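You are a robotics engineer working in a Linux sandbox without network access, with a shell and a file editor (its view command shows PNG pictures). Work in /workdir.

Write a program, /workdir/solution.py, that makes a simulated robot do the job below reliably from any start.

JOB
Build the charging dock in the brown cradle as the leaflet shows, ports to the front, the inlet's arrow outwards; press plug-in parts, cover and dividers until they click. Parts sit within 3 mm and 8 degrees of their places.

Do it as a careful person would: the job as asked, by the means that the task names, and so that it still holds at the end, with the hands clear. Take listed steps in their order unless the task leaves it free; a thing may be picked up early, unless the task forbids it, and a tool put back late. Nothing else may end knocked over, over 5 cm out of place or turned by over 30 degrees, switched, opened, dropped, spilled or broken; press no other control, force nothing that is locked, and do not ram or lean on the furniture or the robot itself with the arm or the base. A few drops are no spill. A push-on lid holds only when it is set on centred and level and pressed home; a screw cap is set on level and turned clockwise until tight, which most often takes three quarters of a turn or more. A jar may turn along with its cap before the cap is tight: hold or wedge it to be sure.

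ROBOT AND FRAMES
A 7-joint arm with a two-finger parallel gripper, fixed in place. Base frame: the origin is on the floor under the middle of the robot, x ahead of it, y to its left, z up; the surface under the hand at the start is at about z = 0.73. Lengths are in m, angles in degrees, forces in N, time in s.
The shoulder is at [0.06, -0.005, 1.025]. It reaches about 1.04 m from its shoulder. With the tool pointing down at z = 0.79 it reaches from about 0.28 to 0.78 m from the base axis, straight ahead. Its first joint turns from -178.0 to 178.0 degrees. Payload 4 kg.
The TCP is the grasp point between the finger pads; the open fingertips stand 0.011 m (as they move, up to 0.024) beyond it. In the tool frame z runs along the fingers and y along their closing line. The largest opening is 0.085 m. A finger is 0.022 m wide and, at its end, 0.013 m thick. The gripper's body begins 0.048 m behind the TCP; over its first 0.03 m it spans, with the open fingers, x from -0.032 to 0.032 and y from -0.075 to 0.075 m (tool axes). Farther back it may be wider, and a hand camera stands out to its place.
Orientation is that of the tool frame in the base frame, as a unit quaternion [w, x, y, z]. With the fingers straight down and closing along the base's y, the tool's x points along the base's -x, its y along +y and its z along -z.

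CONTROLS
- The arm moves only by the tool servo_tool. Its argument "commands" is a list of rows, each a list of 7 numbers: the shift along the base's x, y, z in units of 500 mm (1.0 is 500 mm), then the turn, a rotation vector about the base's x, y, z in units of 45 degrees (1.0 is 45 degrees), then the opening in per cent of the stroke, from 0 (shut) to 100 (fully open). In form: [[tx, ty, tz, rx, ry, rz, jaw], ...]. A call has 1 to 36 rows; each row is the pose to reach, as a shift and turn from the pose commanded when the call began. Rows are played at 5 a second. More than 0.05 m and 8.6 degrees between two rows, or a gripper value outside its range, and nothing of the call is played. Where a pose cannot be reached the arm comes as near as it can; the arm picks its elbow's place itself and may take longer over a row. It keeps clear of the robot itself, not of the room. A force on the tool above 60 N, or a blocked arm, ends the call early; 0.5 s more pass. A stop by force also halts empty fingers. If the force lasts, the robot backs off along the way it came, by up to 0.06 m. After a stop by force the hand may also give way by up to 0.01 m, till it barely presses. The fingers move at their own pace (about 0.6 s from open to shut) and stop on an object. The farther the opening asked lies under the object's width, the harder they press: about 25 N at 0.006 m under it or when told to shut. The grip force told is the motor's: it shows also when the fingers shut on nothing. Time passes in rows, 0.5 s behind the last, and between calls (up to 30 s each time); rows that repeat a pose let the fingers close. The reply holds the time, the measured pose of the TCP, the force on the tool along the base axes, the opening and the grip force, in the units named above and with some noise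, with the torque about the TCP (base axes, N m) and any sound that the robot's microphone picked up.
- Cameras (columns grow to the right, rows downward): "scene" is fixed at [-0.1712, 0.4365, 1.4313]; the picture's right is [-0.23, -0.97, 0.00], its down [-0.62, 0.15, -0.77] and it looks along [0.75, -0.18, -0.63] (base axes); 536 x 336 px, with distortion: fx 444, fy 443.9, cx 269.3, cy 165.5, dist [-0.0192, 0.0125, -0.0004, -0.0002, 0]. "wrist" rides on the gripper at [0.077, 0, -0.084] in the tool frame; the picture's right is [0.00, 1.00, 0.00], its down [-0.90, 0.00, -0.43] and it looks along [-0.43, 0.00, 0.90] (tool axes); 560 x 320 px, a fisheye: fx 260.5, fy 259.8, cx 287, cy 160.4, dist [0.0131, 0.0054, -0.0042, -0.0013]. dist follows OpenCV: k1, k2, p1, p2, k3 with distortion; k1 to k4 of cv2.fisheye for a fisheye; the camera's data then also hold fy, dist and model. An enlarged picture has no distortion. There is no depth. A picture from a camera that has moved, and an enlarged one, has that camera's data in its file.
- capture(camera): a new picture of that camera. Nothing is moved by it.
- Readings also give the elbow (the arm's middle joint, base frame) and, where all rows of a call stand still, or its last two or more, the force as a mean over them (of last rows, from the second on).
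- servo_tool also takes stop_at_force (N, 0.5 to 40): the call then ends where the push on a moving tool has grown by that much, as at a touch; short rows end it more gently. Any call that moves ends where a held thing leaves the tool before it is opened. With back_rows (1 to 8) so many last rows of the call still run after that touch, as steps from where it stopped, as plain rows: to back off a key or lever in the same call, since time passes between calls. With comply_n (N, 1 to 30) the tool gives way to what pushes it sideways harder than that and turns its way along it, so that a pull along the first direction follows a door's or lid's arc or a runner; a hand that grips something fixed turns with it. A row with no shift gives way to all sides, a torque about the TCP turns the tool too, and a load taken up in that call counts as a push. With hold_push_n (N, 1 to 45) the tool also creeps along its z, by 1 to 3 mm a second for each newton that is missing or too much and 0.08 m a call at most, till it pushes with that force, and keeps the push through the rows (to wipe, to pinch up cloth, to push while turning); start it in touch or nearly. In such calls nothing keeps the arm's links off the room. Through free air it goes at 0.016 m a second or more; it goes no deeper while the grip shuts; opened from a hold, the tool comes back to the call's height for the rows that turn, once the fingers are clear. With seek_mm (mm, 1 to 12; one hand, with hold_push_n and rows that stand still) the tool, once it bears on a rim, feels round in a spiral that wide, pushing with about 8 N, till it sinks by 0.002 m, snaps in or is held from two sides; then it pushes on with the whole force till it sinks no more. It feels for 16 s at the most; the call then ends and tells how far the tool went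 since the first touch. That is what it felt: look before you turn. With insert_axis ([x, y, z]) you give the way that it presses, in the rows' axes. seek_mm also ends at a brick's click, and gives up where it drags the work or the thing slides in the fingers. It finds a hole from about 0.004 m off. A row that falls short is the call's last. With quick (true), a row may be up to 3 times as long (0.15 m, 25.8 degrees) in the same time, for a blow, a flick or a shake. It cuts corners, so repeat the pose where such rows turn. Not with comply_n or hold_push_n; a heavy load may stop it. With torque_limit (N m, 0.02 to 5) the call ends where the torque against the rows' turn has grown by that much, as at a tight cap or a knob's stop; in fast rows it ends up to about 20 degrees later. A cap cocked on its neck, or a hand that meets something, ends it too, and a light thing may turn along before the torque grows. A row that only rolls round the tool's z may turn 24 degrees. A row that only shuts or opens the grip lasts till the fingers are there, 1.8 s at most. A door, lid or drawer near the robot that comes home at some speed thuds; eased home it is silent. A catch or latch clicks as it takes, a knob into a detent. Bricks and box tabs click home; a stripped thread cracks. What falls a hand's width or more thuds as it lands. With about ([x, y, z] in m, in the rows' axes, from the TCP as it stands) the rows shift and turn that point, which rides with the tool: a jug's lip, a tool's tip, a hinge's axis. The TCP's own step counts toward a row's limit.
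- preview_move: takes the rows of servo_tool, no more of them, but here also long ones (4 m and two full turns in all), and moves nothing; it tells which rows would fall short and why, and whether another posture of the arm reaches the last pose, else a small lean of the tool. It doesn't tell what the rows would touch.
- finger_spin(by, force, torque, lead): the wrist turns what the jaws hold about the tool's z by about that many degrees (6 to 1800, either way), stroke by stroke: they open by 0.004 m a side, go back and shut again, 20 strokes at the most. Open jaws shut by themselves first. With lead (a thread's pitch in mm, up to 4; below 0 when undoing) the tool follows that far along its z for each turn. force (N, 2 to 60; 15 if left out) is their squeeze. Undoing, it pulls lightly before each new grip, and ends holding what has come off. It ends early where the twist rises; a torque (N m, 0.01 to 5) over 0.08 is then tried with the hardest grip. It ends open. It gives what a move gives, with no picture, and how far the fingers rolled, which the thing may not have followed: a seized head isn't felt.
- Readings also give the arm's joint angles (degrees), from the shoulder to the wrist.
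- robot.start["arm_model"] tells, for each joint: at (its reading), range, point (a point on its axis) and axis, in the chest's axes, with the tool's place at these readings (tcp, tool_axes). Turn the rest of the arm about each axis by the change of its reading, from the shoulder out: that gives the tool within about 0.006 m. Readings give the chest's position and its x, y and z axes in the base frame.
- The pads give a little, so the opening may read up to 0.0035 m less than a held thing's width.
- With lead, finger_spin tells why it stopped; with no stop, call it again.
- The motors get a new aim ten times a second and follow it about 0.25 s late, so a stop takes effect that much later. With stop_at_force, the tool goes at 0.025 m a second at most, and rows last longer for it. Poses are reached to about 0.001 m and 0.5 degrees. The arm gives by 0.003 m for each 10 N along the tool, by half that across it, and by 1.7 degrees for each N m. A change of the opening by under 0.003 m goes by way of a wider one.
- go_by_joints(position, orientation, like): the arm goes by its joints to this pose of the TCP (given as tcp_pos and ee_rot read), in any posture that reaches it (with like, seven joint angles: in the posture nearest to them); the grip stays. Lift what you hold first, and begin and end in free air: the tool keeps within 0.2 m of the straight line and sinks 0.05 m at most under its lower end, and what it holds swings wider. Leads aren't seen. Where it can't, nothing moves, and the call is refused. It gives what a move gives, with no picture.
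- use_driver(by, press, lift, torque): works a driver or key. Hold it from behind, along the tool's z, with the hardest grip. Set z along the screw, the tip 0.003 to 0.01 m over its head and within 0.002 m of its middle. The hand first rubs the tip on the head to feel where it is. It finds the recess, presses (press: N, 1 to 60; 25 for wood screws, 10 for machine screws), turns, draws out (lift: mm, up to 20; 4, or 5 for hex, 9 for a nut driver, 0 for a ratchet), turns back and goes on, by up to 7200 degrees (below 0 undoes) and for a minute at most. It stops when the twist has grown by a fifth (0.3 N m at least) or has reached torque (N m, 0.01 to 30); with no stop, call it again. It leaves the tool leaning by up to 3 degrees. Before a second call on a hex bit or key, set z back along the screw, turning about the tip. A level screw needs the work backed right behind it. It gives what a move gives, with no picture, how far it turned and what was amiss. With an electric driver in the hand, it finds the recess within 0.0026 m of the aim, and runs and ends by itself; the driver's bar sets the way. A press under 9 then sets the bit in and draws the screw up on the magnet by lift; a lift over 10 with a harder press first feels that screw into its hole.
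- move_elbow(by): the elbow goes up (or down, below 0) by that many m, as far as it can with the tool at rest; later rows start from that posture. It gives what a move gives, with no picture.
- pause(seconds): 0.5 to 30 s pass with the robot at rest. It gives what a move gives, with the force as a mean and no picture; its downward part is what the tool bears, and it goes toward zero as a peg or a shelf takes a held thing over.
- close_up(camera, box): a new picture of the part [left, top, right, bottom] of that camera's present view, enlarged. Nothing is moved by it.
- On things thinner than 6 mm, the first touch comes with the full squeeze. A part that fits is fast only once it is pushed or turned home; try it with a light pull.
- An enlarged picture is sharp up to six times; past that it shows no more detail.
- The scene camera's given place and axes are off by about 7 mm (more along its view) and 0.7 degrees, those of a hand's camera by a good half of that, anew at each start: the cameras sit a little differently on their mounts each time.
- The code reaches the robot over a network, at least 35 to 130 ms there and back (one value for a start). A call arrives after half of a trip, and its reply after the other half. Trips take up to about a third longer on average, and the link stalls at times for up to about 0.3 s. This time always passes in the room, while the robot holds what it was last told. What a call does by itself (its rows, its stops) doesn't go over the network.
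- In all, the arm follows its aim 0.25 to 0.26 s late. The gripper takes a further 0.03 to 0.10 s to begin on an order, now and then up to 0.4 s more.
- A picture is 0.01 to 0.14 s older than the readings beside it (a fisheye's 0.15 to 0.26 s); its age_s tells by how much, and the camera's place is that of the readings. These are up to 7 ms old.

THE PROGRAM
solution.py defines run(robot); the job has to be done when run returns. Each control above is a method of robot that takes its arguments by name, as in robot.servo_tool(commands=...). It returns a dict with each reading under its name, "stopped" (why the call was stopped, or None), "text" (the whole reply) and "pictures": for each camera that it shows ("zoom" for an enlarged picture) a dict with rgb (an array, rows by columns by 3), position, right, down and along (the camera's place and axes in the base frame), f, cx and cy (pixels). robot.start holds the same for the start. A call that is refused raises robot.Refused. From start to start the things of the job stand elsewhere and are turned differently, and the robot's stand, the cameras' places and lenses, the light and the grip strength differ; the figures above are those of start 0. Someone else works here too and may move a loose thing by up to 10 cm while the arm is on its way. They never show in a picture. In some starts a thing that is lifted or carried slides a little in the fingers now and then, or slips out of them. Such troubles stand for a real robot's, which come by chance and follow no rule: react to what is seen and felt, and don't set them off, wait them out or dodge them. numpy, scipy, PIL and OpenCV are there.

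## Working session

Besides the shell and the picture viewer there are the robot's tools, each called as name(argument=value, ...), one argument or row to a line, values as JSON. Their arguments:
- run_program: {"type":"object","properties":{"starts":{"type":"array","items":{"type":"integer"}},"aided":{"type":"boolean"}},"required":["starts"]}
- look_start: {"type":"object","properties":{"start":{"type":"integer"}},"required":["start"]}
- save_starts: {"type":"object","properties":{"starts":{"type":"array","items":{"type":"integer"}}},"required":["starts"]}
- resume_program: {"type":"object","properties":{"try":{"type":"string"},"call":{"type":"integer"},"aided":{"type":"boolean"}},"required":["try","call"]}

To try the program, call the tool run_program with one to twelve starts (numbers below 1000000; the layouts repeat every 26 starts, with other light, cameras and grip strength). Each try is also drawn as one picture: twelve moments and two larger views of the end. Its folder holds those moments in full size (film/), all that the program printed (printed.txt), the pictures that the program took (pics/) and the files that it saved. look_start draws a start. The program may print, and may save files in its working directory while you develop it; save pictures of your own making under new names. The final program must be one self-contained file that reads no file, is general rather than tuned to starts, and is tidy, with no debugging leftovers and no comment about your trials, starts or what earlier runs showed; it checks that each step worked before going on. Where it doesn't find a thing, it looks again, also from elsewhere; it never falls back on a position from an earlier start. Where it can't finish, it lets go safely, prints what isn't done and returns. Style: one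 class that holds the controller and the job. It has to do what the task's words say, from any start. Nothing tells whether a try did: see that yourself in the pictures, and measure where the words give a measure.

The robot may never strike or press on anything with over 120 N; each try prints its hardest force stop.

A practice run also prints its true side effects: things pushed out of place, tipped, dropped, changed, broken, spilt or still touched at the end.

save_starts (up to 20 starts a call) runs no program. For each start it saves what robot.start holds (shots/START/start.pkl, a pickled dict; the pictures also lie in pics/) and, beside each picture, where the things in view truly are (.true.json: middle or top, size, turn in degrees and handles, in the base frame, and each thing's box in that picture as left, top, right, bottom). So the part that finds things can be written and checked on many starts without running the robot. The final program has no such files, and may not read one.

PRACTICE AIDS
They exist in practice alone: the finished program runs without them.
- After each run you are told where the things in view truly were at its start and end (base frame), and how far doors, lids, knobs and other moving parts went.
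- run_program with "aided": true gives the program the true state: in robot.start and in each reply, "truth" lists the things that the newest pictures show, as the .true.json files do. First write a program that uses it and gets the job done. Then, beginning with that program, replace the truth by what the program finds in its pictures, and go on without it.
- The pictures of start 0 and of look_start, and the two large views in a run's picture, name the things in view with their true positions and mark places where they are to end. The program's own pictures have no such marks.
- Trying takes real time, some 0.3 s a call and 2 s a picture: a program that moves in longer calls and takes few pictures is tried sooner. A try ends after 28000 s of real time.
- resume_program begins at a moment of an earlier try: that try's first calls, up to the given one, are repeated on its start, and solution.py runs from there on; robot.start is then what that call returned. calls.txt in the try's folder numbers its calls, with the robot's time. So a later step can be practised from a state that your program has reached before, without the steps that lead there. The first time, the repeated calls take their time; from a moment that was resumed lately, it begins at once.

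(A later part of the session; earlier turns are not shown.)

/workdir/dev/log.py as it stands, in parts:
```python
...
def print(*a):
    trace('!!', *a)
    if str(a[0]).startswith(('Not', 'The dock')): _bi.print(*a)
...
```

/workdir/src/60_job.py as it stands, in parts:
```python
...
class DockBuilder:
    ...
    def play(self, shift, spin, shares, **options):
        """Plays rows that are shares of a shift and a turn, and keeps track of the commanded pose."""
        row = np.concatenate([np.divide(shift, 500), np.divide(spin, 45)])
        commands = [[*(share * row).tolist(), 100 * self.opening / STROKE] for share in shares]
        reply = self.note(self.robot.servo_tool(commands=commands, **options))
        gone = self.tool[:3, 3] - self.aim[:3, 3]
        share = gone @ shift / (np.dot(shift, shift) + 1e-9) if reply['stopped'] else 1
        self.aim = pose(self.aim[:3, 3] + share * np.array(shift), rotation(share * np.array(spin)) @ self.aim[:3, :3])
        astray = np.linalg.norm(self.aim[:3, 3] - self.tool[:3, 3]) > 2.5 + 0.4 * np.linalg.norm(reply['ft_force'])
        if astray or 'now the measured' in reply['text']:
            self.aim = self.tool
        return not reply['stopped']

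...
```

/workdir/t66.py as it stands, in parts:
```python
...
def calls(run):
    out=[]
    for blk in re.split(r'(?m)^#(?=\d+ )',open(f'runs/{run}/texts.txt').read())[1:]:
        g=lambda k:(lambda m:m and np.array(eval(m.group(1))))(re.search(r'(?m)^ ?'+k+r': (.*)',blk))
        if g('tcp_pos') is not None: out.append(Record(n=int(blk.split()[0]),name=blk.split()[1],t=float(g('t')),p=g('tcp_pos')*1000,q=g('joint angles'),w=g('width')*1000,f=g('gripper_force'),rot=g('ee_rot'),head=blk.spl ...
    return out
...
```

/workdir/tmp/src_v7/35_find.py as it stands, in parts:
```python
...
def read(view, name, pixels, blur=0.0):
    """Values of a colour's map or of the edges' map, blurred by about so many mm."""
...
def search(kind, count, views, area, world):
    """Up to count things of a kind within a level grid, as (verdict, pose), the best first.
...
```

```bash
cd /workdir; awk '$1>=830 && $1<=1200' runs/031_start54/trace.txt | cut -c1-150 | grep -vE 'slide' | head -50; cat > calls.py <<'E'
from t66 import *
run=sys.argv[1]; a,b=map(int,sys.argv[2:4])
for blk in re.split(r'(?m)^#(?=\d+ )',open(f'runs/{run}/texts.txt').read())[1:]:
    n=int(blk.split()[0])
    if a<=n<=b:
        g=lambda k:(lambda m:m.group(1) if m else '')(re.search(r'(?m)^ ?'+k+r': (.*)',blk))
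        print(n,re.sub("'position.*|'commands': |servo_tool|[{}']",'',blk.split('\n')[0])[len(str(n)):][:75],'t',g('t'),g('tcp_pos'),'F',g('ft_force'),g('mean force'),'M',g('moment'),'w',g('width'),g('heard'),'STOP'*('stopped' in blk))
E
python3 calls.py 031_start54 455 470;  python3 calls.py 031_start54 577 612
```

```text
 843 refused [11.5 55.9  1.4 45.5 -8.8 65.9 32. ] [   4.   55.   -0.   51.  -21.   62. -116.] [764. 146. 891.]
 873 refused [ 36.3  32.8  -1.2  97.1 -28.2  50.6 -79.3] [69. 66. -0. 28. 22. 86. 89.] [417. 612. 891.]
 896 tray 0.20 (-0.9 -1.5 -0.0 | 0.0 -0.0 0.4) 0.67 (-184.7 -109.3 0.1 | 0.0 0.0 16.6)
 896 !! Trouble: the tray was not where it had been
 896 === step 8 blue call 447 real 2913
 910 refit tray (0.5 -0.8 0.0 | -0.0 -0.0 0.3) 0.21
 941 refused [10.9 55.9  0.3 45.6 -8.1 65.8 31.6] [ 28.  61.  -0.  40.  22.  72. 107.] [747. 242. 891.]
 975 tray 0.33 (1.7 -4.3 -0.1 | -0.0 0.0 0.8) 0.83 (191.3 -1.1 -0.0 | -0.0 0.0 0.4)
 975 !! Trouble: the tray was not where it had been
 975 === step 8 blue call 491 real 3262
 987 refit tray (-0.2 -0.9 0.0 | -0.0 -0.0 0.6) 0.78
 990   #499 servo stop3 at [ 0.4  0.4 -0.5] F 0 w 18.1 touch 
 992 put blue (0.9 -0.1 -0.5 | -0.0 -0.4 0.4)
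1008 inspect blue 0.87 lead 0.12
1008 plan blue > board  cost 4.0 w 14.0 margins [6. 3.] tilts 1 0
1016 hover blue verdict 0.92 change (-0.1 0.9 -0.3 | 0.6 -1.3 -0.2) view 102
1022 gripped blue width 13.9 for 14.0 off (-0.6 -0.4 -0.1 | -0.2 0.1 0.0)
1034 refit board (0.8 -1.0 -0.0 | 0.0 -0.0 -1.0) 0.86
1037   #526 servo stop4 at [0.4 0.1 4.4] F 1 w 13.9 touch 
1039   #527 servo stop10 at [ 0.4  0.7 -0.4] F 9 w 13.9  snap 
1042 put blue (-0.2 0.8 -0.4 | 0.1 0.0 0.2)
1048 after blue (0.2 -0.1 0.0 | -0.0 0.0 0.1) 0.80 0.88 lead -0.00 view 104
1048 === step 9 orange call 533 real 3557
1063 inspect orange 0.93 lead 0.08
1063 plan orange > board  cost 3.8 w 14.0 margins [6.  1.7] tilts 2 0
1074 hover orange verdict 0.93 change (0.1 0.2 0.1 | 0.3 -1.0 -0.2) view 107
1079 gripped orange width 14.4 for 14.0 off (-0.1 -1.0 0.1 | -0.0 -0.3 0.1)
1096 refit board (0.1 -0.0 0.0 | 0.0 -0.0 -0.1) 0.82
1099   #559 servo stop4 at [ 0.2 -0.3  4.4] F 1 w 14.2 touch 
1101   #560 servo stop10 at [ 0.1 -0.2  1.2] F 1 w 14.2 touch snap 
1104 put orange (0.3 -0.0 1.2 | 0.1 0.0 0.1)
1109 after orange (0.0 0.6 0.0 | -0.0 -0.0 0.2) 0.78 0.67 lead -0.00 view 109
1109 === step 10 blue call 565 real 3793
1125 inspect blue 0.81 lead 0.12
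1125 plan blue > tray  cost 9.9 w 18.0 margins [6. 6.] tilts 10 15
1137 hover blue verdict 0.91 change (-0.3 0.9 -0.4 | 0.6 -0.5 -0.5) view 112
1143 gripped blue width 17.9 for 18.0 off (0.0 1.3 -0.5 | -0.1 0.2 -0.0)
1143   #581 servo stop12 at False F 4 w 17.9 touch 
1148 !! Trouble: the blue is stuck
1148 === step 10 blue call 584 real 3948
1159 inspect blue 0.90 lead 0.22
1159 plan blue > tray  cost 14.0 w 18.0 margins [6. 6.] tilts 15 75
1173 hover blue verdict 0.88 change (0.0 -0.0 0.5 | -0.5 -0.1 -0.4) view 115
1179 gripped blue width 18.6 for 18.0 off (-0.5 0.8 -0.8 | -0.2 -0.2 0.1)
1195 refit tray (-0.1 0.9 0.0 | 0.0 0.0 -0.1) 0.18
455  close_up camera: wrist  t   F   M  w   
456  go_by_joints  t 920.3 [0.4574, 0.5556, 0.8995] F [0.1, 0.1, -0.4]  M [0.04, 0.01, 0.02] w 0.0181  
457  pause seconds: 0.5  t 921.4 [0.4578, 0.5553, 0.899] F [0.4, -0.4, 0.0] [-0.09, 0.11, -0.05] M [-0.01, -0.03, 0.04] w 0.0181  
458  close_up camera: wrist  t   F   M  w   
459  go_by_joints  t 924.0 [0.3394, 0.4357, 0.9032] F [-0.3, 0.3, 0.2]  M [0.02, 0.02, -0.01] w 0.0181  
460  pause seconds: 0.5  t 925.1 [0.3399, 0.4361, 0.903] F [0.5, -0.4, 0.6] [-0.09, 0.21, -0.34] M [0.0, -0.04, -0.04] w 0.0181  
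461  close_up camera: wrist  t   F   M  w   
462  go_by_joints  t 930.6 [0.4999, 0.2521, 0.9037] F [-0.7, -0.6, 0.4]  M [0.02, 0.03, 0.0] w 0.0181  
463  pause seconds: 0.5  t 931.7 [0.4998, 0.2522, 0.9038] F [0.4, -0.7, 0.7] [-0.24, 0.05, -0.04] M [-0.01, 0.01, -0.01] w 0.0181  
464  close_up camera: wrist  t   F   M  w   
465  go_by_joints  t 936.0 [0.6867, 0.0754, 0.9033] F [0.5, 0.2, -0.6]  M [-0.01, -0.05, -0.01] w 0.0181  
466  pause seconds: 0.5  t 937.0 [0.6865, 0.0756, 0.9033] F [0.1, 0.4, -0.7] [-0.01, 0.04, -0.09] M [-0.01, -0.03, 0.0] w 0.0181  
467  close_up camera: wrist  t   F   M  w   
468  go_by_joints  t 940.0 [0.7651, 0.1757, 0.8991] F [-0.3, 0.8, 0.4]  M [-0.01, -0.01, 0.02] w 0.0181  
469  pause seconds: 0.5  t 941.0 [0.7648, 0.1755, 0.899] F [-0.1, 0.7, 0.7] [0.3, 0.16, -0.12] M [-0.02, 0.02, -0.02] w 0.0181  
470  close_up camera: wrist  t   F   M  w   
577   (3, [0.7, 0.3, -18.2, -0.5, 0.7, -0.4, 30.0])  t 1138.8 [0.3279, 0.3156, 0.8055] F [0.1, 0.5, -0.3]  M [0.0, 0.0, 0.01] w 0.03  
578   (8, [-2.5, -4.5, -27.5, -0.0, 0.0, -0.0, 30.0]), stop_at_force: 5  t 1141.0 [0.3259, 0.3109, 0.7794] F [0.6, 0.0, 0.0]  M [0.03, 0.02, 0.01] w 0.03  
579   (1, [0.0, 0.0, 0.0, 0.0, 0.0, 0.0, 0.0])  t 1142.0 [0.3262, 0.3101, 0.7801] F [-2.3, -1.5, -0.6] [-1.11, -0.9, 1.87] M [0.5, -0.55, 0.11] w 0.0179  
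580  pause seconds: 0.5  t 1143.1 [0.3269, 0.3105, 0.7794] F [0.0, -1.0, 4.0] [-0.91, -0.96, 2.64] M [-0.1, 0.07, -0.09] w 0.0179  
581   (5, [0.0, 0.0, 18.0, 0.0, 0.0, 0.0, 0.0]), stop_at_force: 12  t 1144.1 [0.3266, 0.3109, 0.7798] F [-0.2, -1.9, 3.2]  M [-0.28, 0.05, 0.07] w 0.0179  STOP
582   (1, [0.0, 0.0, 0.0, 0.0, 0.0, 0.0, 30.0])  t 1145.1 [0.3266, 0.3119, 0.7799] F [0.6, -0.7, 1.5] [-0.47, -0.18, 0.27] M [-0.02, 0.0, -0.01] w 0.0306  
583   (5, [2.5, 4.5, 27.5, 0.0, 0.0, 0.0, 30.0])  t 1146.7 [0.3281, 0.3151, 0.8072] F [-0.6, 0.0, 0.0]  M [0.03, -0.01, -0.03] w 0.0306  
584   (3, [0.0, 0.0, 18.0, 0.0, 0.0, 0.0, 30.0])  t 1147.9 [0.3285, 0.3158, 0.824] F [-0.9, 0.1, 0.8]  M [0.01, -0.04, -0.01] w 0.0306  
585  pause seconds: 0.5  t 1149.0 [0.3281, 0.3153, 0.8239] F [0.9, -0.5, 0.6] [-0.41, 0.01, -0.1] M [0.0, 0.01, 0.01] w 0.0306  
586  go_by_joints  t 1150.7 [0.4282, 0.2504, 0.8487] F [-0.3, -1.0, 0.7]  M [0.04, -0.01, -0.01] w 0.0306  
587  go_by_joints  t 1152.9 [0.5746, 0.1797, 0.8248] F [-0.1, 0.6, -0.3]  M [0.01, -0.02, 0.02] w 0.0306  
588  pause seconds: 0.5  t 1154.0 [0.5746, 0.1796, 0.8247] F [-0.9, -0.4, -0.6] [-0.02, -0.14, 0.34] M [0.0, 0.01, 0.0] w 0.0306  
589  close_up camera: wrist  t   F   M  w   
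590  go_by_joints  t 1158.3 [0.6036, 0.1667, 0.8275] F [0.8, 0.1, 0.1]  M [0.0, -0.02, -0.04] w 0.0306  
591  pause seconds: 0.5  t 1159.4 [0.6036, 0.1668, 0.8275] F [0.1, 0.8, 0.2] [0.08, 0.3, -0.01] M [0.03, 0.0, 0.01] w 0.0306  
592  close_up camera: wrist  t   F   M  w   
593   (1, [0.0, 0.0, 0.0, 0.0, 0.0, 0.0, 30.0])  t 1169.1 [0.6036, 0.1668, 0.8275] F [-0.5, 0.4, 0.7] [-0.1, 0.28, 0.12] M [-0.01, -0.02, 0.03] w 0.0306  
594  go_by_joints  t 1171.7 [0.6214, 0.1676, 0.8077] F [0.4, 0.6, 0.2]  M [-0.04, 0.0, 0.02] w 0.0306  
595  pause seconds: 0.5  t 1172.8 [0.6214, 0.1673, 0.8076] F [-0.7, -0.1, 0.3] [0.01, 0.34, -0.1] M [0.0, 0.01, -0.01] w 0.0306  
596  close_up camera: wrist  t   F   M  w   
597   (3, [0.6, 0.7, -18.3, -1.1, 0.7, -0.1, 30.0])  t 1174.2 [0.6225, 0.1684, 0.7896] F [0.0, -0.4, 0.5]  M [0.02, -0.01, 0.01] w 0.0306  
598   (9, [-6.4, 3.4, -27.0, -0.0, -0.0, -0.0, 30.0]), stop_at_force: 5  t 1176.6 [0.6148, 0.1706, 0.7625] F [0.7, -0.4, 0.2]  M [-0.01, 0.01, 0.0] w 0.0306  
599   (1, [0.0, 0.0, 0.0, 0.0, 0.0, 0.0, 0.0])  t 1177.6 [0.6148, 0.1706, 0.7625] F [0.1, 0.6, -0.3] [-0.39, 0.0, -0.05] M [0.04, 0.0, -0.01] w 0.0186  
600  pause seconds: 0.5  t 1178.7 [0.6148, 0.1706, 0.7625] F [-0.8, 0.9, -0.8] [0.12, -0.13, 0.19] M [-0.01, 0.03, 0.0] w 0.0186  
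601   (5, [0.0, 0.0, 18.0, 0.0, 0.0, 0.0, 0.0]), stop_at_force: 12  t 1180.3 [0.6157, 0.1708, 0.7804] F [-0.5, -0.2, 0.6]  M [0.01, -0.01, -0.03] w 0.0186  
602   (4, [0.0, 0.0, 27.0, 0.0, 0.0, 0.0, 0.0])  t 1181.7 [0.6158, 0.171, 0.8072] F [0.8, -0.2, 0.5]  M [0.0, -0.01, 0.01] w 0.0186  
603  go_by_joints  t 1186.0 [0.5543, 0.2131, 0.8614] F [1.0, -0.1, 0.4]  M [0.02, 0.0, 0.01] w 0.0186  
604  go_by_joints  t 1188.0 [0.4922, 0.2555, 0.8597] F [-0.3, 1.4, 0.5]  M [-0.06, 0.0, 0.01] w 0.0186  
605  go_by_joints  t 1190.0 [0.4304, 0.2976, 0.8585] F [-0.1, 0.1, -0.5]  M [0.02, -0.01, 0.0] w 0.0186  
606  go_by_joints  t 1192.0 [0.3692, 0.3395, 0.8572] F [0.4, -0.1, 0.1]  M [0.03, 0.0, 0.02] w 0.0186  
607  go_by_joints  t 1194.0 [0.3071, 0.3817, 0.8009] F [-0.3, -0.5, 0.2]  M [0.05, -0.03, 0.0] w 0.0186  
608  pause seconds: 0.5  t 1195.1 [0.3071, 0.3818, 0.8009] F [-0.4, -0.8, -1.5] [-0.03, -0.05, -0.2] M [-0.03, 0.01, 0.0] w 0.0182  
609  close_up camera: wrist  t   F   M  w   
610  go_by_joints  t 1199.2 [0.4084, 0.3441, 0.8347] F [-0.7, -0.4, -0.6]  M [-0.02, -0.01, -0.02] w 0.0182  
611  go_by_joints  t 1201.6 [0.6095, 0.3472, 0.9037] F [0.2, 0.5, -0.1]  M [0.03, 0.0, 0.01] w 0.0182  
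612  pause seconds: 0.5  t 1202.7 [0.6092, 0.3474, 0.904] F [0.8, -0.7, -0.7] [0.06, -0.02, -0.25] M [0.01, 0.03, -0.01] w 0.0182  
```

View /workdir/runs/031_start54/film.png

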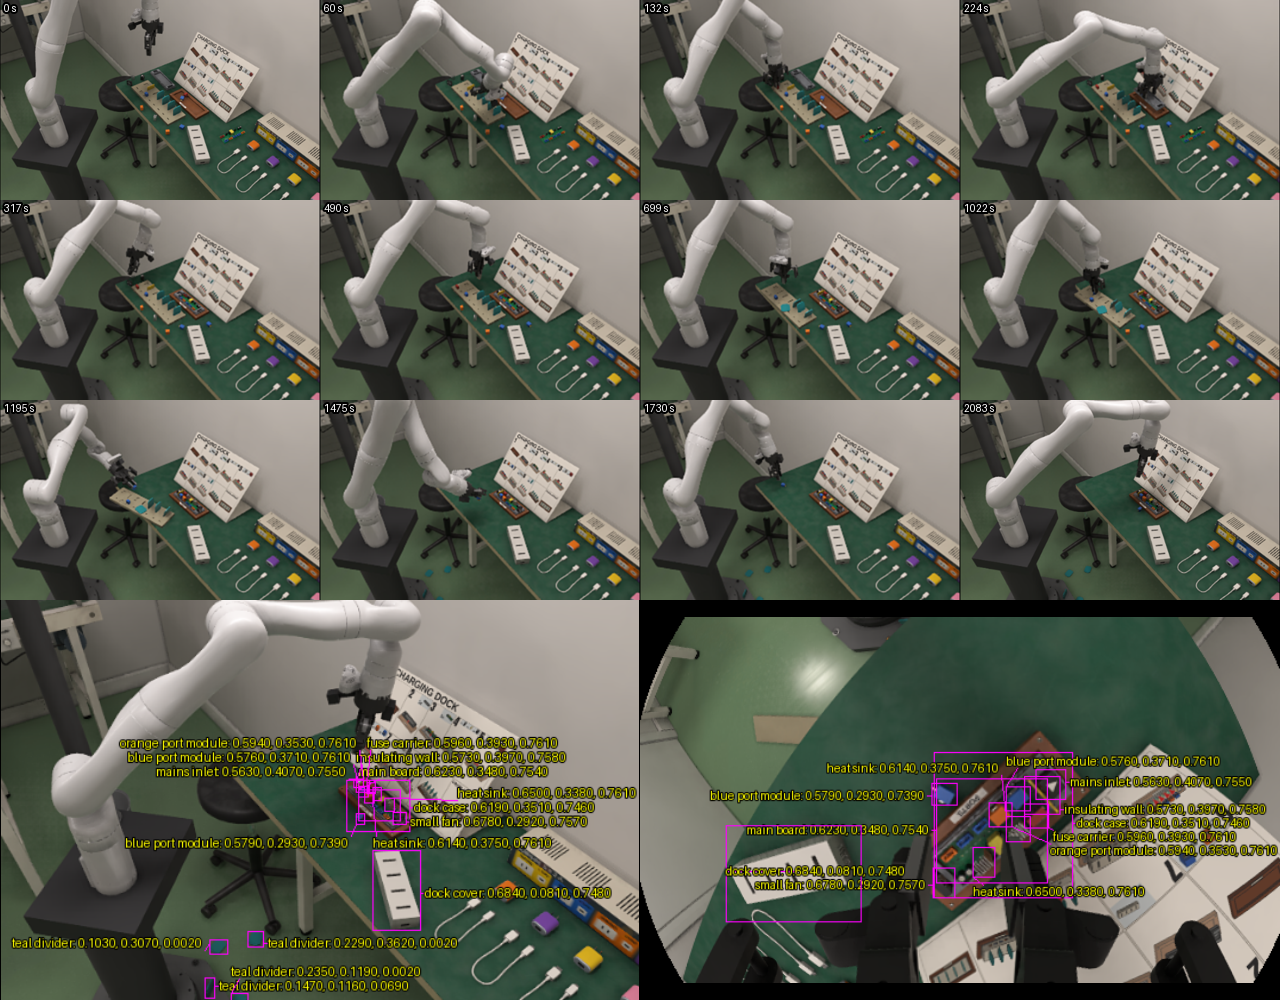

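```bash
cd /workdir; wc -l src/*; cat src/70_handle.py
```

```text
   143 src/10_geom.py
   129 src/15_arm.py
    69 src/20_shapes.py
   146 src/25_models.py
   175 src/30_edges.py
   382 src/35_find.py
   140 src/40_grips.py
   544 src/60_job.py
   385 src/70_handle.py
  2113 total

    # ------------------------------------------------------------ handling

    def confirm(self, thing, views):
        """Looks at a thing from over it, sharpens its pose and returns whether it is still there."""
        shape, screens = thing.shape, self.obstacles(thing)[1:]
        self.settle()
        view = self.snap(apply(thing.pose, shape.middle), 60 + shape.size.max())
        score, T = best_fit(shape, [thing.pose], [view], screens, (1, 1, 0.5, 1, 1, 3))
        trace('hover', thing.kind, 'verdict %.2f' % score, 'change', differ(thing.pose, T, at=shape.middle), 'view', view.number)
        if score < 0.45 or np.linalg.norm(apply(T, shape.middle) - apply(thing.pose, shape.middle)) > 2:
            return False
        T = fit(shape, thing.pose, views + [view], screens, (1.2, 0.7))
        if angle_between(T, levelled(shape, T)) < 2.5:
            T = fit(shape, levelled(shape, T), views + [view], screens, (0.7,), (levelled(shape, T), np.eye(3), (2, 2, 2, 0.1, 0.1, 3)))
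        thing.pose = T
        return True

    def let_go(self, opening):
        """Opens the fingers and draws them away."""
        self.set_opening(opening)
        self.held = None
        self.move(drawn_back(self.aim), 40)
        self.rise(18)

    def pick(self, thing, move, views):
        """Grips a thing as planned and lifts it."""
        opening = move.width + 2 * move.margins[0]
        self.set_opening(opening)
        self.travel(hovering(thing.pose @ move.grip), [thing.pose @ move.grip])
        if not self.confirm(thing, views):
            raise Trouble(f'the {thing.kind} has moved')
        goal, grazing = thing.pose @ move.grip, lies_flat(thing.kind, thing.pose)
        self.move(drawn_back(goal), 50)
        self.feel(shifted(goal, (0, 0, grazing)), 5, 20)
        if length(self.tool[:3, 3] - goal[:3, 3]) > 2 + grazing:
            self.let_go(opening)
            raise Trouble(f'the fingers met something at the {thing.kind}')
        if grazing:
            if not self.feel(shifted(goal, (0, 0, -6)), 2.5, 8):
                goal[2, 3] = self.tool[2, 3] + 0.4 - goal[2, 2] * (tip_of(move.width) - tip_of(opening))
            self.move(goal, 20)
        self.set_opening(0)
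        self.settle()
        trace('gripped', thing.kind, 'width %.1f for %.1f' % (self.width, move.width), 'off', differ(goal, self.tool))
        least = thing.shape.size.min() if move.rough else move.width
        most = max(move.width, thing.shape.size[1] * (thing.kind == 'case'))
        if not least - min(3, least / 2) < self.width < most + 1.5:
            self.let_go(opening)
            raise Trouble(f'the fingers did not close well on the {thing.kind}')
        thing.in_hand = shifted(inverse(move.grip), (inverse(self.tool) @ goal)[:3, 3] * (1, 0, 1))
        self.held, thing.width = thing, self.width
        if not self.rise(18, 25, stop_at_force=12) and self.holds():
            self.let_go(opening)
            raise Trouble(f'the {thing.kind} is stuck')
        self.rise(27)
        self.check_hold(thing)

    def holds(self):
        """Whether the held thing is still between the fingers; notes where it is, or where it fell."""
        thing = self.held
        thing.pose = self.tool @ thing.in_hand
        if self.width > 0.5 * min(thing.width, thing.shape.size.min()):
            return True
        print(f'The {thing.kind} has slipped out.')
        thing.last = shifted(thing.pose, (0, 0, self.bench[2, 3] + 30 - apply(thing.pose, thing.shape.middle)[2]))
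        self.held, thing.pose, thing.searches = None, None, 3
        return False

    def check_hold(self, thing):
        if not self.held or not self.holds():
            raise Trouble(f'the {thing.kind} is no longer in the hand')

    def refit(self, host, view):
        """Brings the pose of a thing that takes a part up to date."""
        screens = np.vstack([self.obstacles(host)[1:], placed(self.held.shape.boxes, view.tool @ self.held.in_hand)])
        play = 4 if host.kind == 'tray' else 1.5
        T = fit(host.shape, host.pose, [view], screens, (play, play / 2, 0.7, 0.7), (host.pose, np.eye(3), (play / 2, play / 2, 0.02, 0.01, 0.01, 0.4)))
        trace('refit', host.kind, differ(host.pose, T), '%.2f' % support(host.shape, T, [view], screens))
        if host.kind == 'tray' and support(host.shape, T, [view], screens) < 0.3:
            self.find_tray(self.survey())
            raise Trouble('the tray was not where it had been')
        host.pose = T
        view.items = [(host.kind, T), (self.held.kind, self.held.pose)]  #dev
        trace('slide', true_slide(self.held.kind, self.held.pose, view.tool), 'view', view.number)

    def insert(self, goal, seat, clicks):
        """Lowers the held thing into its seat, feeling for the way in; returns whether it is home, with one click more if due."""
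        bottom = 1.0 if seat.clicks else -9

        def height():
            return self.tool[2, 3] - goal[2, 3]

        def home():
            return self.clicks > clicks if seat.clicks else height() < seat.depth / 2

        def press(force):
            if self.feel(shifted(self.aim, (0, 0, -height() - 4 - 0.35 * force)), force, 8):
                self.move(shifted(self.aim, (0, 0, self.tool[2, 3] - self.aim[2, 3])), 20)

        def wriggle(force, reach):
            self.play(np.zeros(3), np.zeros(3), [0] * 3, hold_push_n=force, seek_mm=reach, insert_axis=[0, 0, -1])

        def short_by(low, high):
            return not home() and low < height() < high and self.held and self.holds()

        if self.feel(shifted(goal, (0, 0, seat.depth + 4)), 4, 25):
            press(4)
        if short_by(-9, seat.depth - 0.5):
            press(10 if seat.clicks else 7)
        if short_by(seat.depth - 1.5, seat.depth + 8):
            wriggle(8, 3)
        for force in (16, 24) if seat.clicks else (7,):
            if short_by(bottom, seat.depth - 0.5):
                press(force)
        if short_by(bottom, seat.depth + 8):
            wriggle(16 if seat.clicks else 8, 4)
        if home() and not seat.clicks and height() > 1.5:
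            press(6)
        return home()

    def stand(self, goal, seat):
        """Tries the held thing in a slot of the tray, lightly since the tray slides; returns whether it has gone in."""
        along = unit(np.cross(goal[:3, 1], (0, 0, 1)))
        offsets = sorted(itertools.product(np.arange(-6, 7) * 0.7, (0, -0.8, 0.8)), key=lambda o: abs(o[0]) + 3 * abs(o[1]))
        heights = {}

        def lower(offset):
            over = shifted(goal, offset[0] * along + offset[1] * np.cross(along, (0, 0, 1)))
            if heights:
                self.rise(seat.depth + 2.5, 30)
                self.move(shifted(over, (0, 0, self.aim[2, 3] - over[2, 3])), 30)
            elif not self.feel(shifted(over, (0, 0, seat.depth + 4)), 3, 25):
                return self.tool[2, 3] - goal[2, 3]
            self.feel(shifted(over, (0, 0, -10)), 3, 10)
            return self.tool[2, 3] - goal[2, 3]

        for offset in offsets[:23]:
            heights[offset] = lower(offset)
            best = min(heights, key=heights.get)
            if not self.holds():
                break
            if heights[best] < max(seat.depth - 1.5, max(heights.values()) - 0.6 * seat.depth):
                return best is offset or lower(best) < heights[best] + 1.5
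        return False

    def put(self, thing, move):
        """Sets the held thing down at its planned place, presses it home if it clicks there, and lets go."""
        place, seat, clicks = move.place, move.place.seat, self.clicks
        for attempt in range(3):
            goal = place.pose @ inverse(thing.in_hand)
            above = shifted(goal, (0, 0, 28 + (seat.depth if seat else 6)))
            if attempt:
                self.rise(above[2, 3] - self.aim[2, 3], 25)
            else:
                self.travel(above, [goal])
            self.settle()
            self.check_hold(thing)
            if not seat:
                self.goal = goal  #dev
                if self.feel(shifted(goal, (0, 0, 8)), 3, 25):
                    self.feel(shifted(goal, (0, 0, -10)), 3, 10)
                if self.tool[2, 3] - goal[2, 3] > 13 and len(self.unseen) < 2 and self.holds():
                    self.unseen = np.vstack([self.unseen, placed(box(thing.shape.middle, thing.shape.size + 60), place.pose)])
                    self.rise(55, 40)
                    raise Trouble(f'something lies where the {thing.kind} was to be put')
                break
            self.refit(place.host, self.snap(apply(thing.pose, thing.shape.middle) - (0, 0, 15), 130))
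            place.pose = place.host.pose @ place.local
            goal = place.pose @ inverse(thing.in_hand)
            self.goal = goal  #dev
            self.move(shifted(goal, (0, 0, self.aim[2, 3] - goal[2, 3])), 40)
            if self.stand(goal, seat) if seat.host == 'tray' else self.insert(goal, seat, clicks):
                break
        else:
            self.rise(40, 25)
            raise Trouble(f'the {thing.kind} would not go into the {seat.host}')
        self.goal = None  #dev
        trace('put', thing.kind, differ(place.pose, self.tool @ thing.in_hand))
        self.let_go(max(thing.width, move.width) + 2 * move.margins[1])
        thing.pose, thing.laid = place.pose, not seat

    def is_seated(self, thing):
        """Looks from over a thing, and in doubt from the sides, whether it sits where it should."""
        shape, screens, size = thing.shape, self.obstacles(thing)[1:], 60 + thing.shape.size.max()
        middle = apply(thing.pose, shape.middle)
        self.settle()
        views = [self.snap(middle, size)]
        while True:
            score, T = best_fit(shape, [thing.pose], views, screens, (1, 1, 0.05, 0.1, 0.1, 1.5))
            trace('after', thing.kind, differ(thing.pose, T), '%.2f %.2f lead %.2f' % (support(shape, T, views, screens), score, lead(thing.kind, T, views, screens)), 'view', views[-1].number)
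            views[-1].items = [(thing.kind, T)]  #dev
            near = np.linalg.norm(T[:3, 3] - thing.pose[:3, 3]) < 2.5 and angle_between(T, thing.pose) < 5
            right_way = lead(thing.kind, T, views, screens) > (0.08 if thing.kind == 'inlet' else -0.05)
            if near and score > 0.35 and support(shape, T, views, screens) > 0.5 and (right_way or thing.kind in EITHER_WAY):
                thing.pose = T if thing.kind in LARGE else thing.pose
                return True
            if len(views) == 3:
                return False
            views.append(self.look(apply(thing.pose, shape.hull), size, 200, 20, views, [thing]))

    def press_on(self, thing):
        """Presses on the top of a seated thing with the shut fingers, if they can get there."""
        options = np.array(list(itertools.product(range(0, 360, 30), (0, 15, 30))))
        tools = np.array([thing.pose @ pose((0, 0, thing.shape.size[2] + 1), pointing(*o)) @ flat(0, 0, -tip_of(0)) for o in options])
        room = room_for(tools, np.zeros(len(tools)), 0, self.obstacles(thing))
        costs = np.maximum(strain_of(self.arm, tools), strain_of(self.arm, flat(0, 0, 40) @ tools)) + options[:, 1] / 10
        costs += np.where(room > 0.3, 3 / np.maximum(room, 0.3), np.inf) + 5 * np.abs(np.sin(np.radians(options[:, 0]))) * (thing.kind in PLATES)
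        trace('press on', thing.kind, '%.1f' % costs.min(), options[costs.argmin()])
        if np.isfinite(costs.min()):
            goal = tools[costs.argmin()]
            self.set_opening(0)
            self.travel(shifted(goal, (0, 0, 40)), [goal])
            self.feel(shifted(goal, (0, 0, 8)), 4, 25)
            self.feel(shifted(goal, (0, 0, -10)), 16 if thing.kind in BLADED else 8, 8)
            self.move(shifted(goal, (0, 0, 40)), 40)

    def clicks_missing(self):
        return sum(thing.seat.clicks for thing in self.things if thing.seat) - self.clicks

    def secure(self, last):
        """Presses on the seated parts, from the last one outwards, till all have clicked."""
        inside = self.one('cover').seat and 'board'
        parts = [thing for thing in self.things if thing.seat and thing.seat.clicks and thing.seat.host != inside]
        for thing in sorted(parts, key=lambda part: length(part.pose[:3, 3] - last.pose[:3, 3])):
            if self.clicks_missing() > 0:
                self.persist(self.press_on, thing, tries=1)
        if self.opening == 0:
            self.set_opening(STROKE / 2)

    def shift(self, thing, move, views):
        """Carries out a move; after a trouble with it, the same grip is shunned."""
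        trace('plan', thing.kind, '>', move.place.seat and move.place.seat.host, 'rough' * move.rough, 'cost %.1f' % move.cost, 'w %.1f' % move.width, 'margins', np.array(move.margins),
              'tilts %.0f %.0f' % tuple(180 - tilt_of(T @ move.grip) for T in (thing.pose, move.place.pose)))
        thing.failed.append(move.grip)
        thing.laid = False
        self.pick(thing, move, views)
        self.put(thing, move)
        thing.failed.pop()

    def put_aside(self):
        """Sets down whatever is still in the hand."""
        self.settle()
        if self.held and self.holds():
            thing = self.held
            grip = [(inverse(thing.in_hand), thing.width, 0)]
            move = self.plan(thing, [], grip_set(grip)) or self.plan(thing, [], grip_set(grip, rough=True))
            if move is None:
                raise Trouble(f'there is no place to put the {thing.kind} down')
            self.put(thing, move)

    # ------------------------------------------------------------ the job

    def next_move(self, thing, goals):
        """A move towards the goals, or else one that brings the thing out to where it can be gripped well."""
        if lies_flat(thing.kind, thing.pose):
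            thing.pose = bedded(thing.shape, thing.pose, self.obstacles(thing))
        options = [thing.pose]
        if thing.kind == 'wall' and thing.pose[2, 2] < 0.7:
            options.append(flipped(thing.shape, thing.pose, 0))
        moves = []
        for T in options:
            thing.pose = T
            moves.append(self.plan(thing, goals, grips_of(thing.kind)))
        move, thing.pose = min(zip(moves, options), key=lambda found: found[0].cost if found[0] else np.inf)
        if thing.kind in LARGE and move is None and tilt_of(thing.pose) > 8:
            move = self.plan(thing, [], grabs_across(thing.shape))
        if thing.kind not in LARGE and (move is None or move.risk > 2.6 * REGRIP) and not thing.laid:
            move = self.plan(thing, [], grabs_of(thing.shape, thing.pose)) or move
        return move

    def rake(self, thing, start, end):
        """Pushes a thing over the table with the shut fingers."""
        trace('rake', thing.kind, start[:3, 3].round(), end[:3, 3].round(), start[:3, 2])
        self.set_opening(0)
        self.travel(shifted(end, (0, 0, 2 * RAKE_LIFT)), [start, end])
        if self.feel(shifted(start, (0, 0, RAKE_LIFT)), 4, 25) and self.feel(start, 4, 25):
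            self.feel(end, 8, 25)
            thing.pose = shifted(thing.pose, (self.tool[:3, 3] - start[:3, 3]) * (1, 1, 0))
            self.move(shifted(self.aim, 6 * unit(start[:3, 3] - end[:3, 3])), 25)
        self.rise(RAKE_LIFT)
        self.move(shifted(end, (0, 0, 2 * RAKE_LIFT)))
        self.set_opening(STROKE / 2)
        thing.laid, thing.rakes = False, thing.rakes + 1

    def make_room(self, thing):
        """Puts aside a close neighbour of a thing that cannot be gripped, or else rakes the thing out."""
        boxes = placed(thing.shape.boxes, thing.pose)
        others = [(gap(boxes, placed(t.shape.boxes, t.pose), 80), t) for t in self.loose() if t is not thing and t.pose is not None]
        stroke = self.plan_raking(thing)
        for distance, other in sorted(others, key=lambda found: found[0])[:3]:
            if distance < (25 if stroke and thing.kind not in LARGE else 80):
                views = self.locate(other)
                move = self.next_move(other, [])
                if move:
                    return self.shift(other, move, views)
        if not stroke:
            raise Trouble(f'there is no way to grip the {thing.kind}')
        return self.rake(thing, *stroke)

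    def bring(self, thing, step=None):
        """Brings a thing to a step's seat, regripping it on the way if need be; without a step, puts it aside."""
        for _ in range(6):
            views = self.locate(thing)
            goals = self.places_for([step], thing.kind, thing.kind in EITHER_WAY) if step else []
            if any(np.abs(apply(thing.pose, thing.shape.hull) - apply(g.pose, thing.shape.hull)).max() < 1.5 for g in goals):
                return
            move = self.next_move(thing, goals)
            if move is None:
                self.make_room(thing)
                continue
            self.shift(thing, move, views)
            if step is None or move.place.seat is step:
                return
        raise Trouble(f'the {thing.kind} could not be brought to its place')

    def fit_part(self, step):
        """Does one step of the leaflet."""
        self.put_aside()
        for thing in self.loose():
            if thing.searches:
                thing.searches -= 1
                self.locate(thing)
        shape = SHAPES[step.kind]
        room = placed(box(shape.middle + (0, 0, 20), shape.size + (10, 10, 40)), self.one(step.host).pose @ step.pose)
        for thing in self.loose():
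            if thing.kind != step.kind and thing.pose is not None and gap(placed(thing.shape.boxes, thing.pose), room) < 0:
                self.bring(thing)

        def trouble_with(thing):
            if thing.pose is None:
                return np.inf
            boxes = placed(thing.shape.boxes, thing.pose)
            return len(thing.failed) + tilt_of(thing.pose) / 90 - gap(boxes, self.obstacles(thing, self.one('tray'))[1:]) / 25 - 9 * (gap(boxes, room, 40) < 40)

        thing, missing = min(self.loose(step.kind), key=trouble_with), self.clicks_missing()
        self.bring(thing, step)
        if not self.is_seated(thing):
            raise Trouble(f'the {thing.kind} does not sit in its place')
        thing.seat, silent = step, step.clicks and self.clicks_missing() >= max(missing, 0)
        self.secure(thing)
        if silent and self.clicks_missing() > max(missing, 0):
            thing.seat = None
            self.bring(thing)
            raise Trouble(f'the {thing.kind} did not click')

    def persist(self, task, *arguments, tries):
        """Does a task, anew after each trouble while patience lasts; returns whether it was done."""
        began = self.reply['t']
        for _ in range(tries):
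            try:
                task(*arguments)
                return True
            except (Trouble, self.robot.Refused, ValueError) as trouble:
                print('Trouble:', trouble)
            if self.reply['t'] > began + PATIENCE:
                break
        return False

    def release(self):
        """Lowers the held thing where it is till it bears on something, and lets go."""
        self.feel(shifted(self.aim, (0, 0, self.bench[2, 3] - self.aim[2, 3])), 3, 25)
        self.let_go(self.width + 12)

    def retire(self):
        """Lets go and takes the hand away from the work."""
        if not self.persist(self.put_aside, tries=2) and self.held:
            self.release()
        self.travel(min((outlook(apply(self.bench, (0, -40, 0)), heading, 15, 340, 0) for heading in range(0, 360, 30)),
                        key=lambda T: strain_of(self.arm, T)[0] + angle_between(T, self.tool) / 90))

    def build(self):
        to_do = list(STEPS)
        if self.persist(self.find_workplace, tries=3):
            while to_do and self.persist(self.fit_part, to_do[0], tries=9):
                to_do.pop(0)
            self.persist(self.retire, tries=2)
        if to_do:
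            print('Not fitted: ' + ', '.join(step.kind for step in to_do))
        else:
            print('The dock is built' + (', but a part has not clicked home.' if self.clicks_missing() > 0 else '.'))


def run(robot):
    DockBuilder(robot).build()
```

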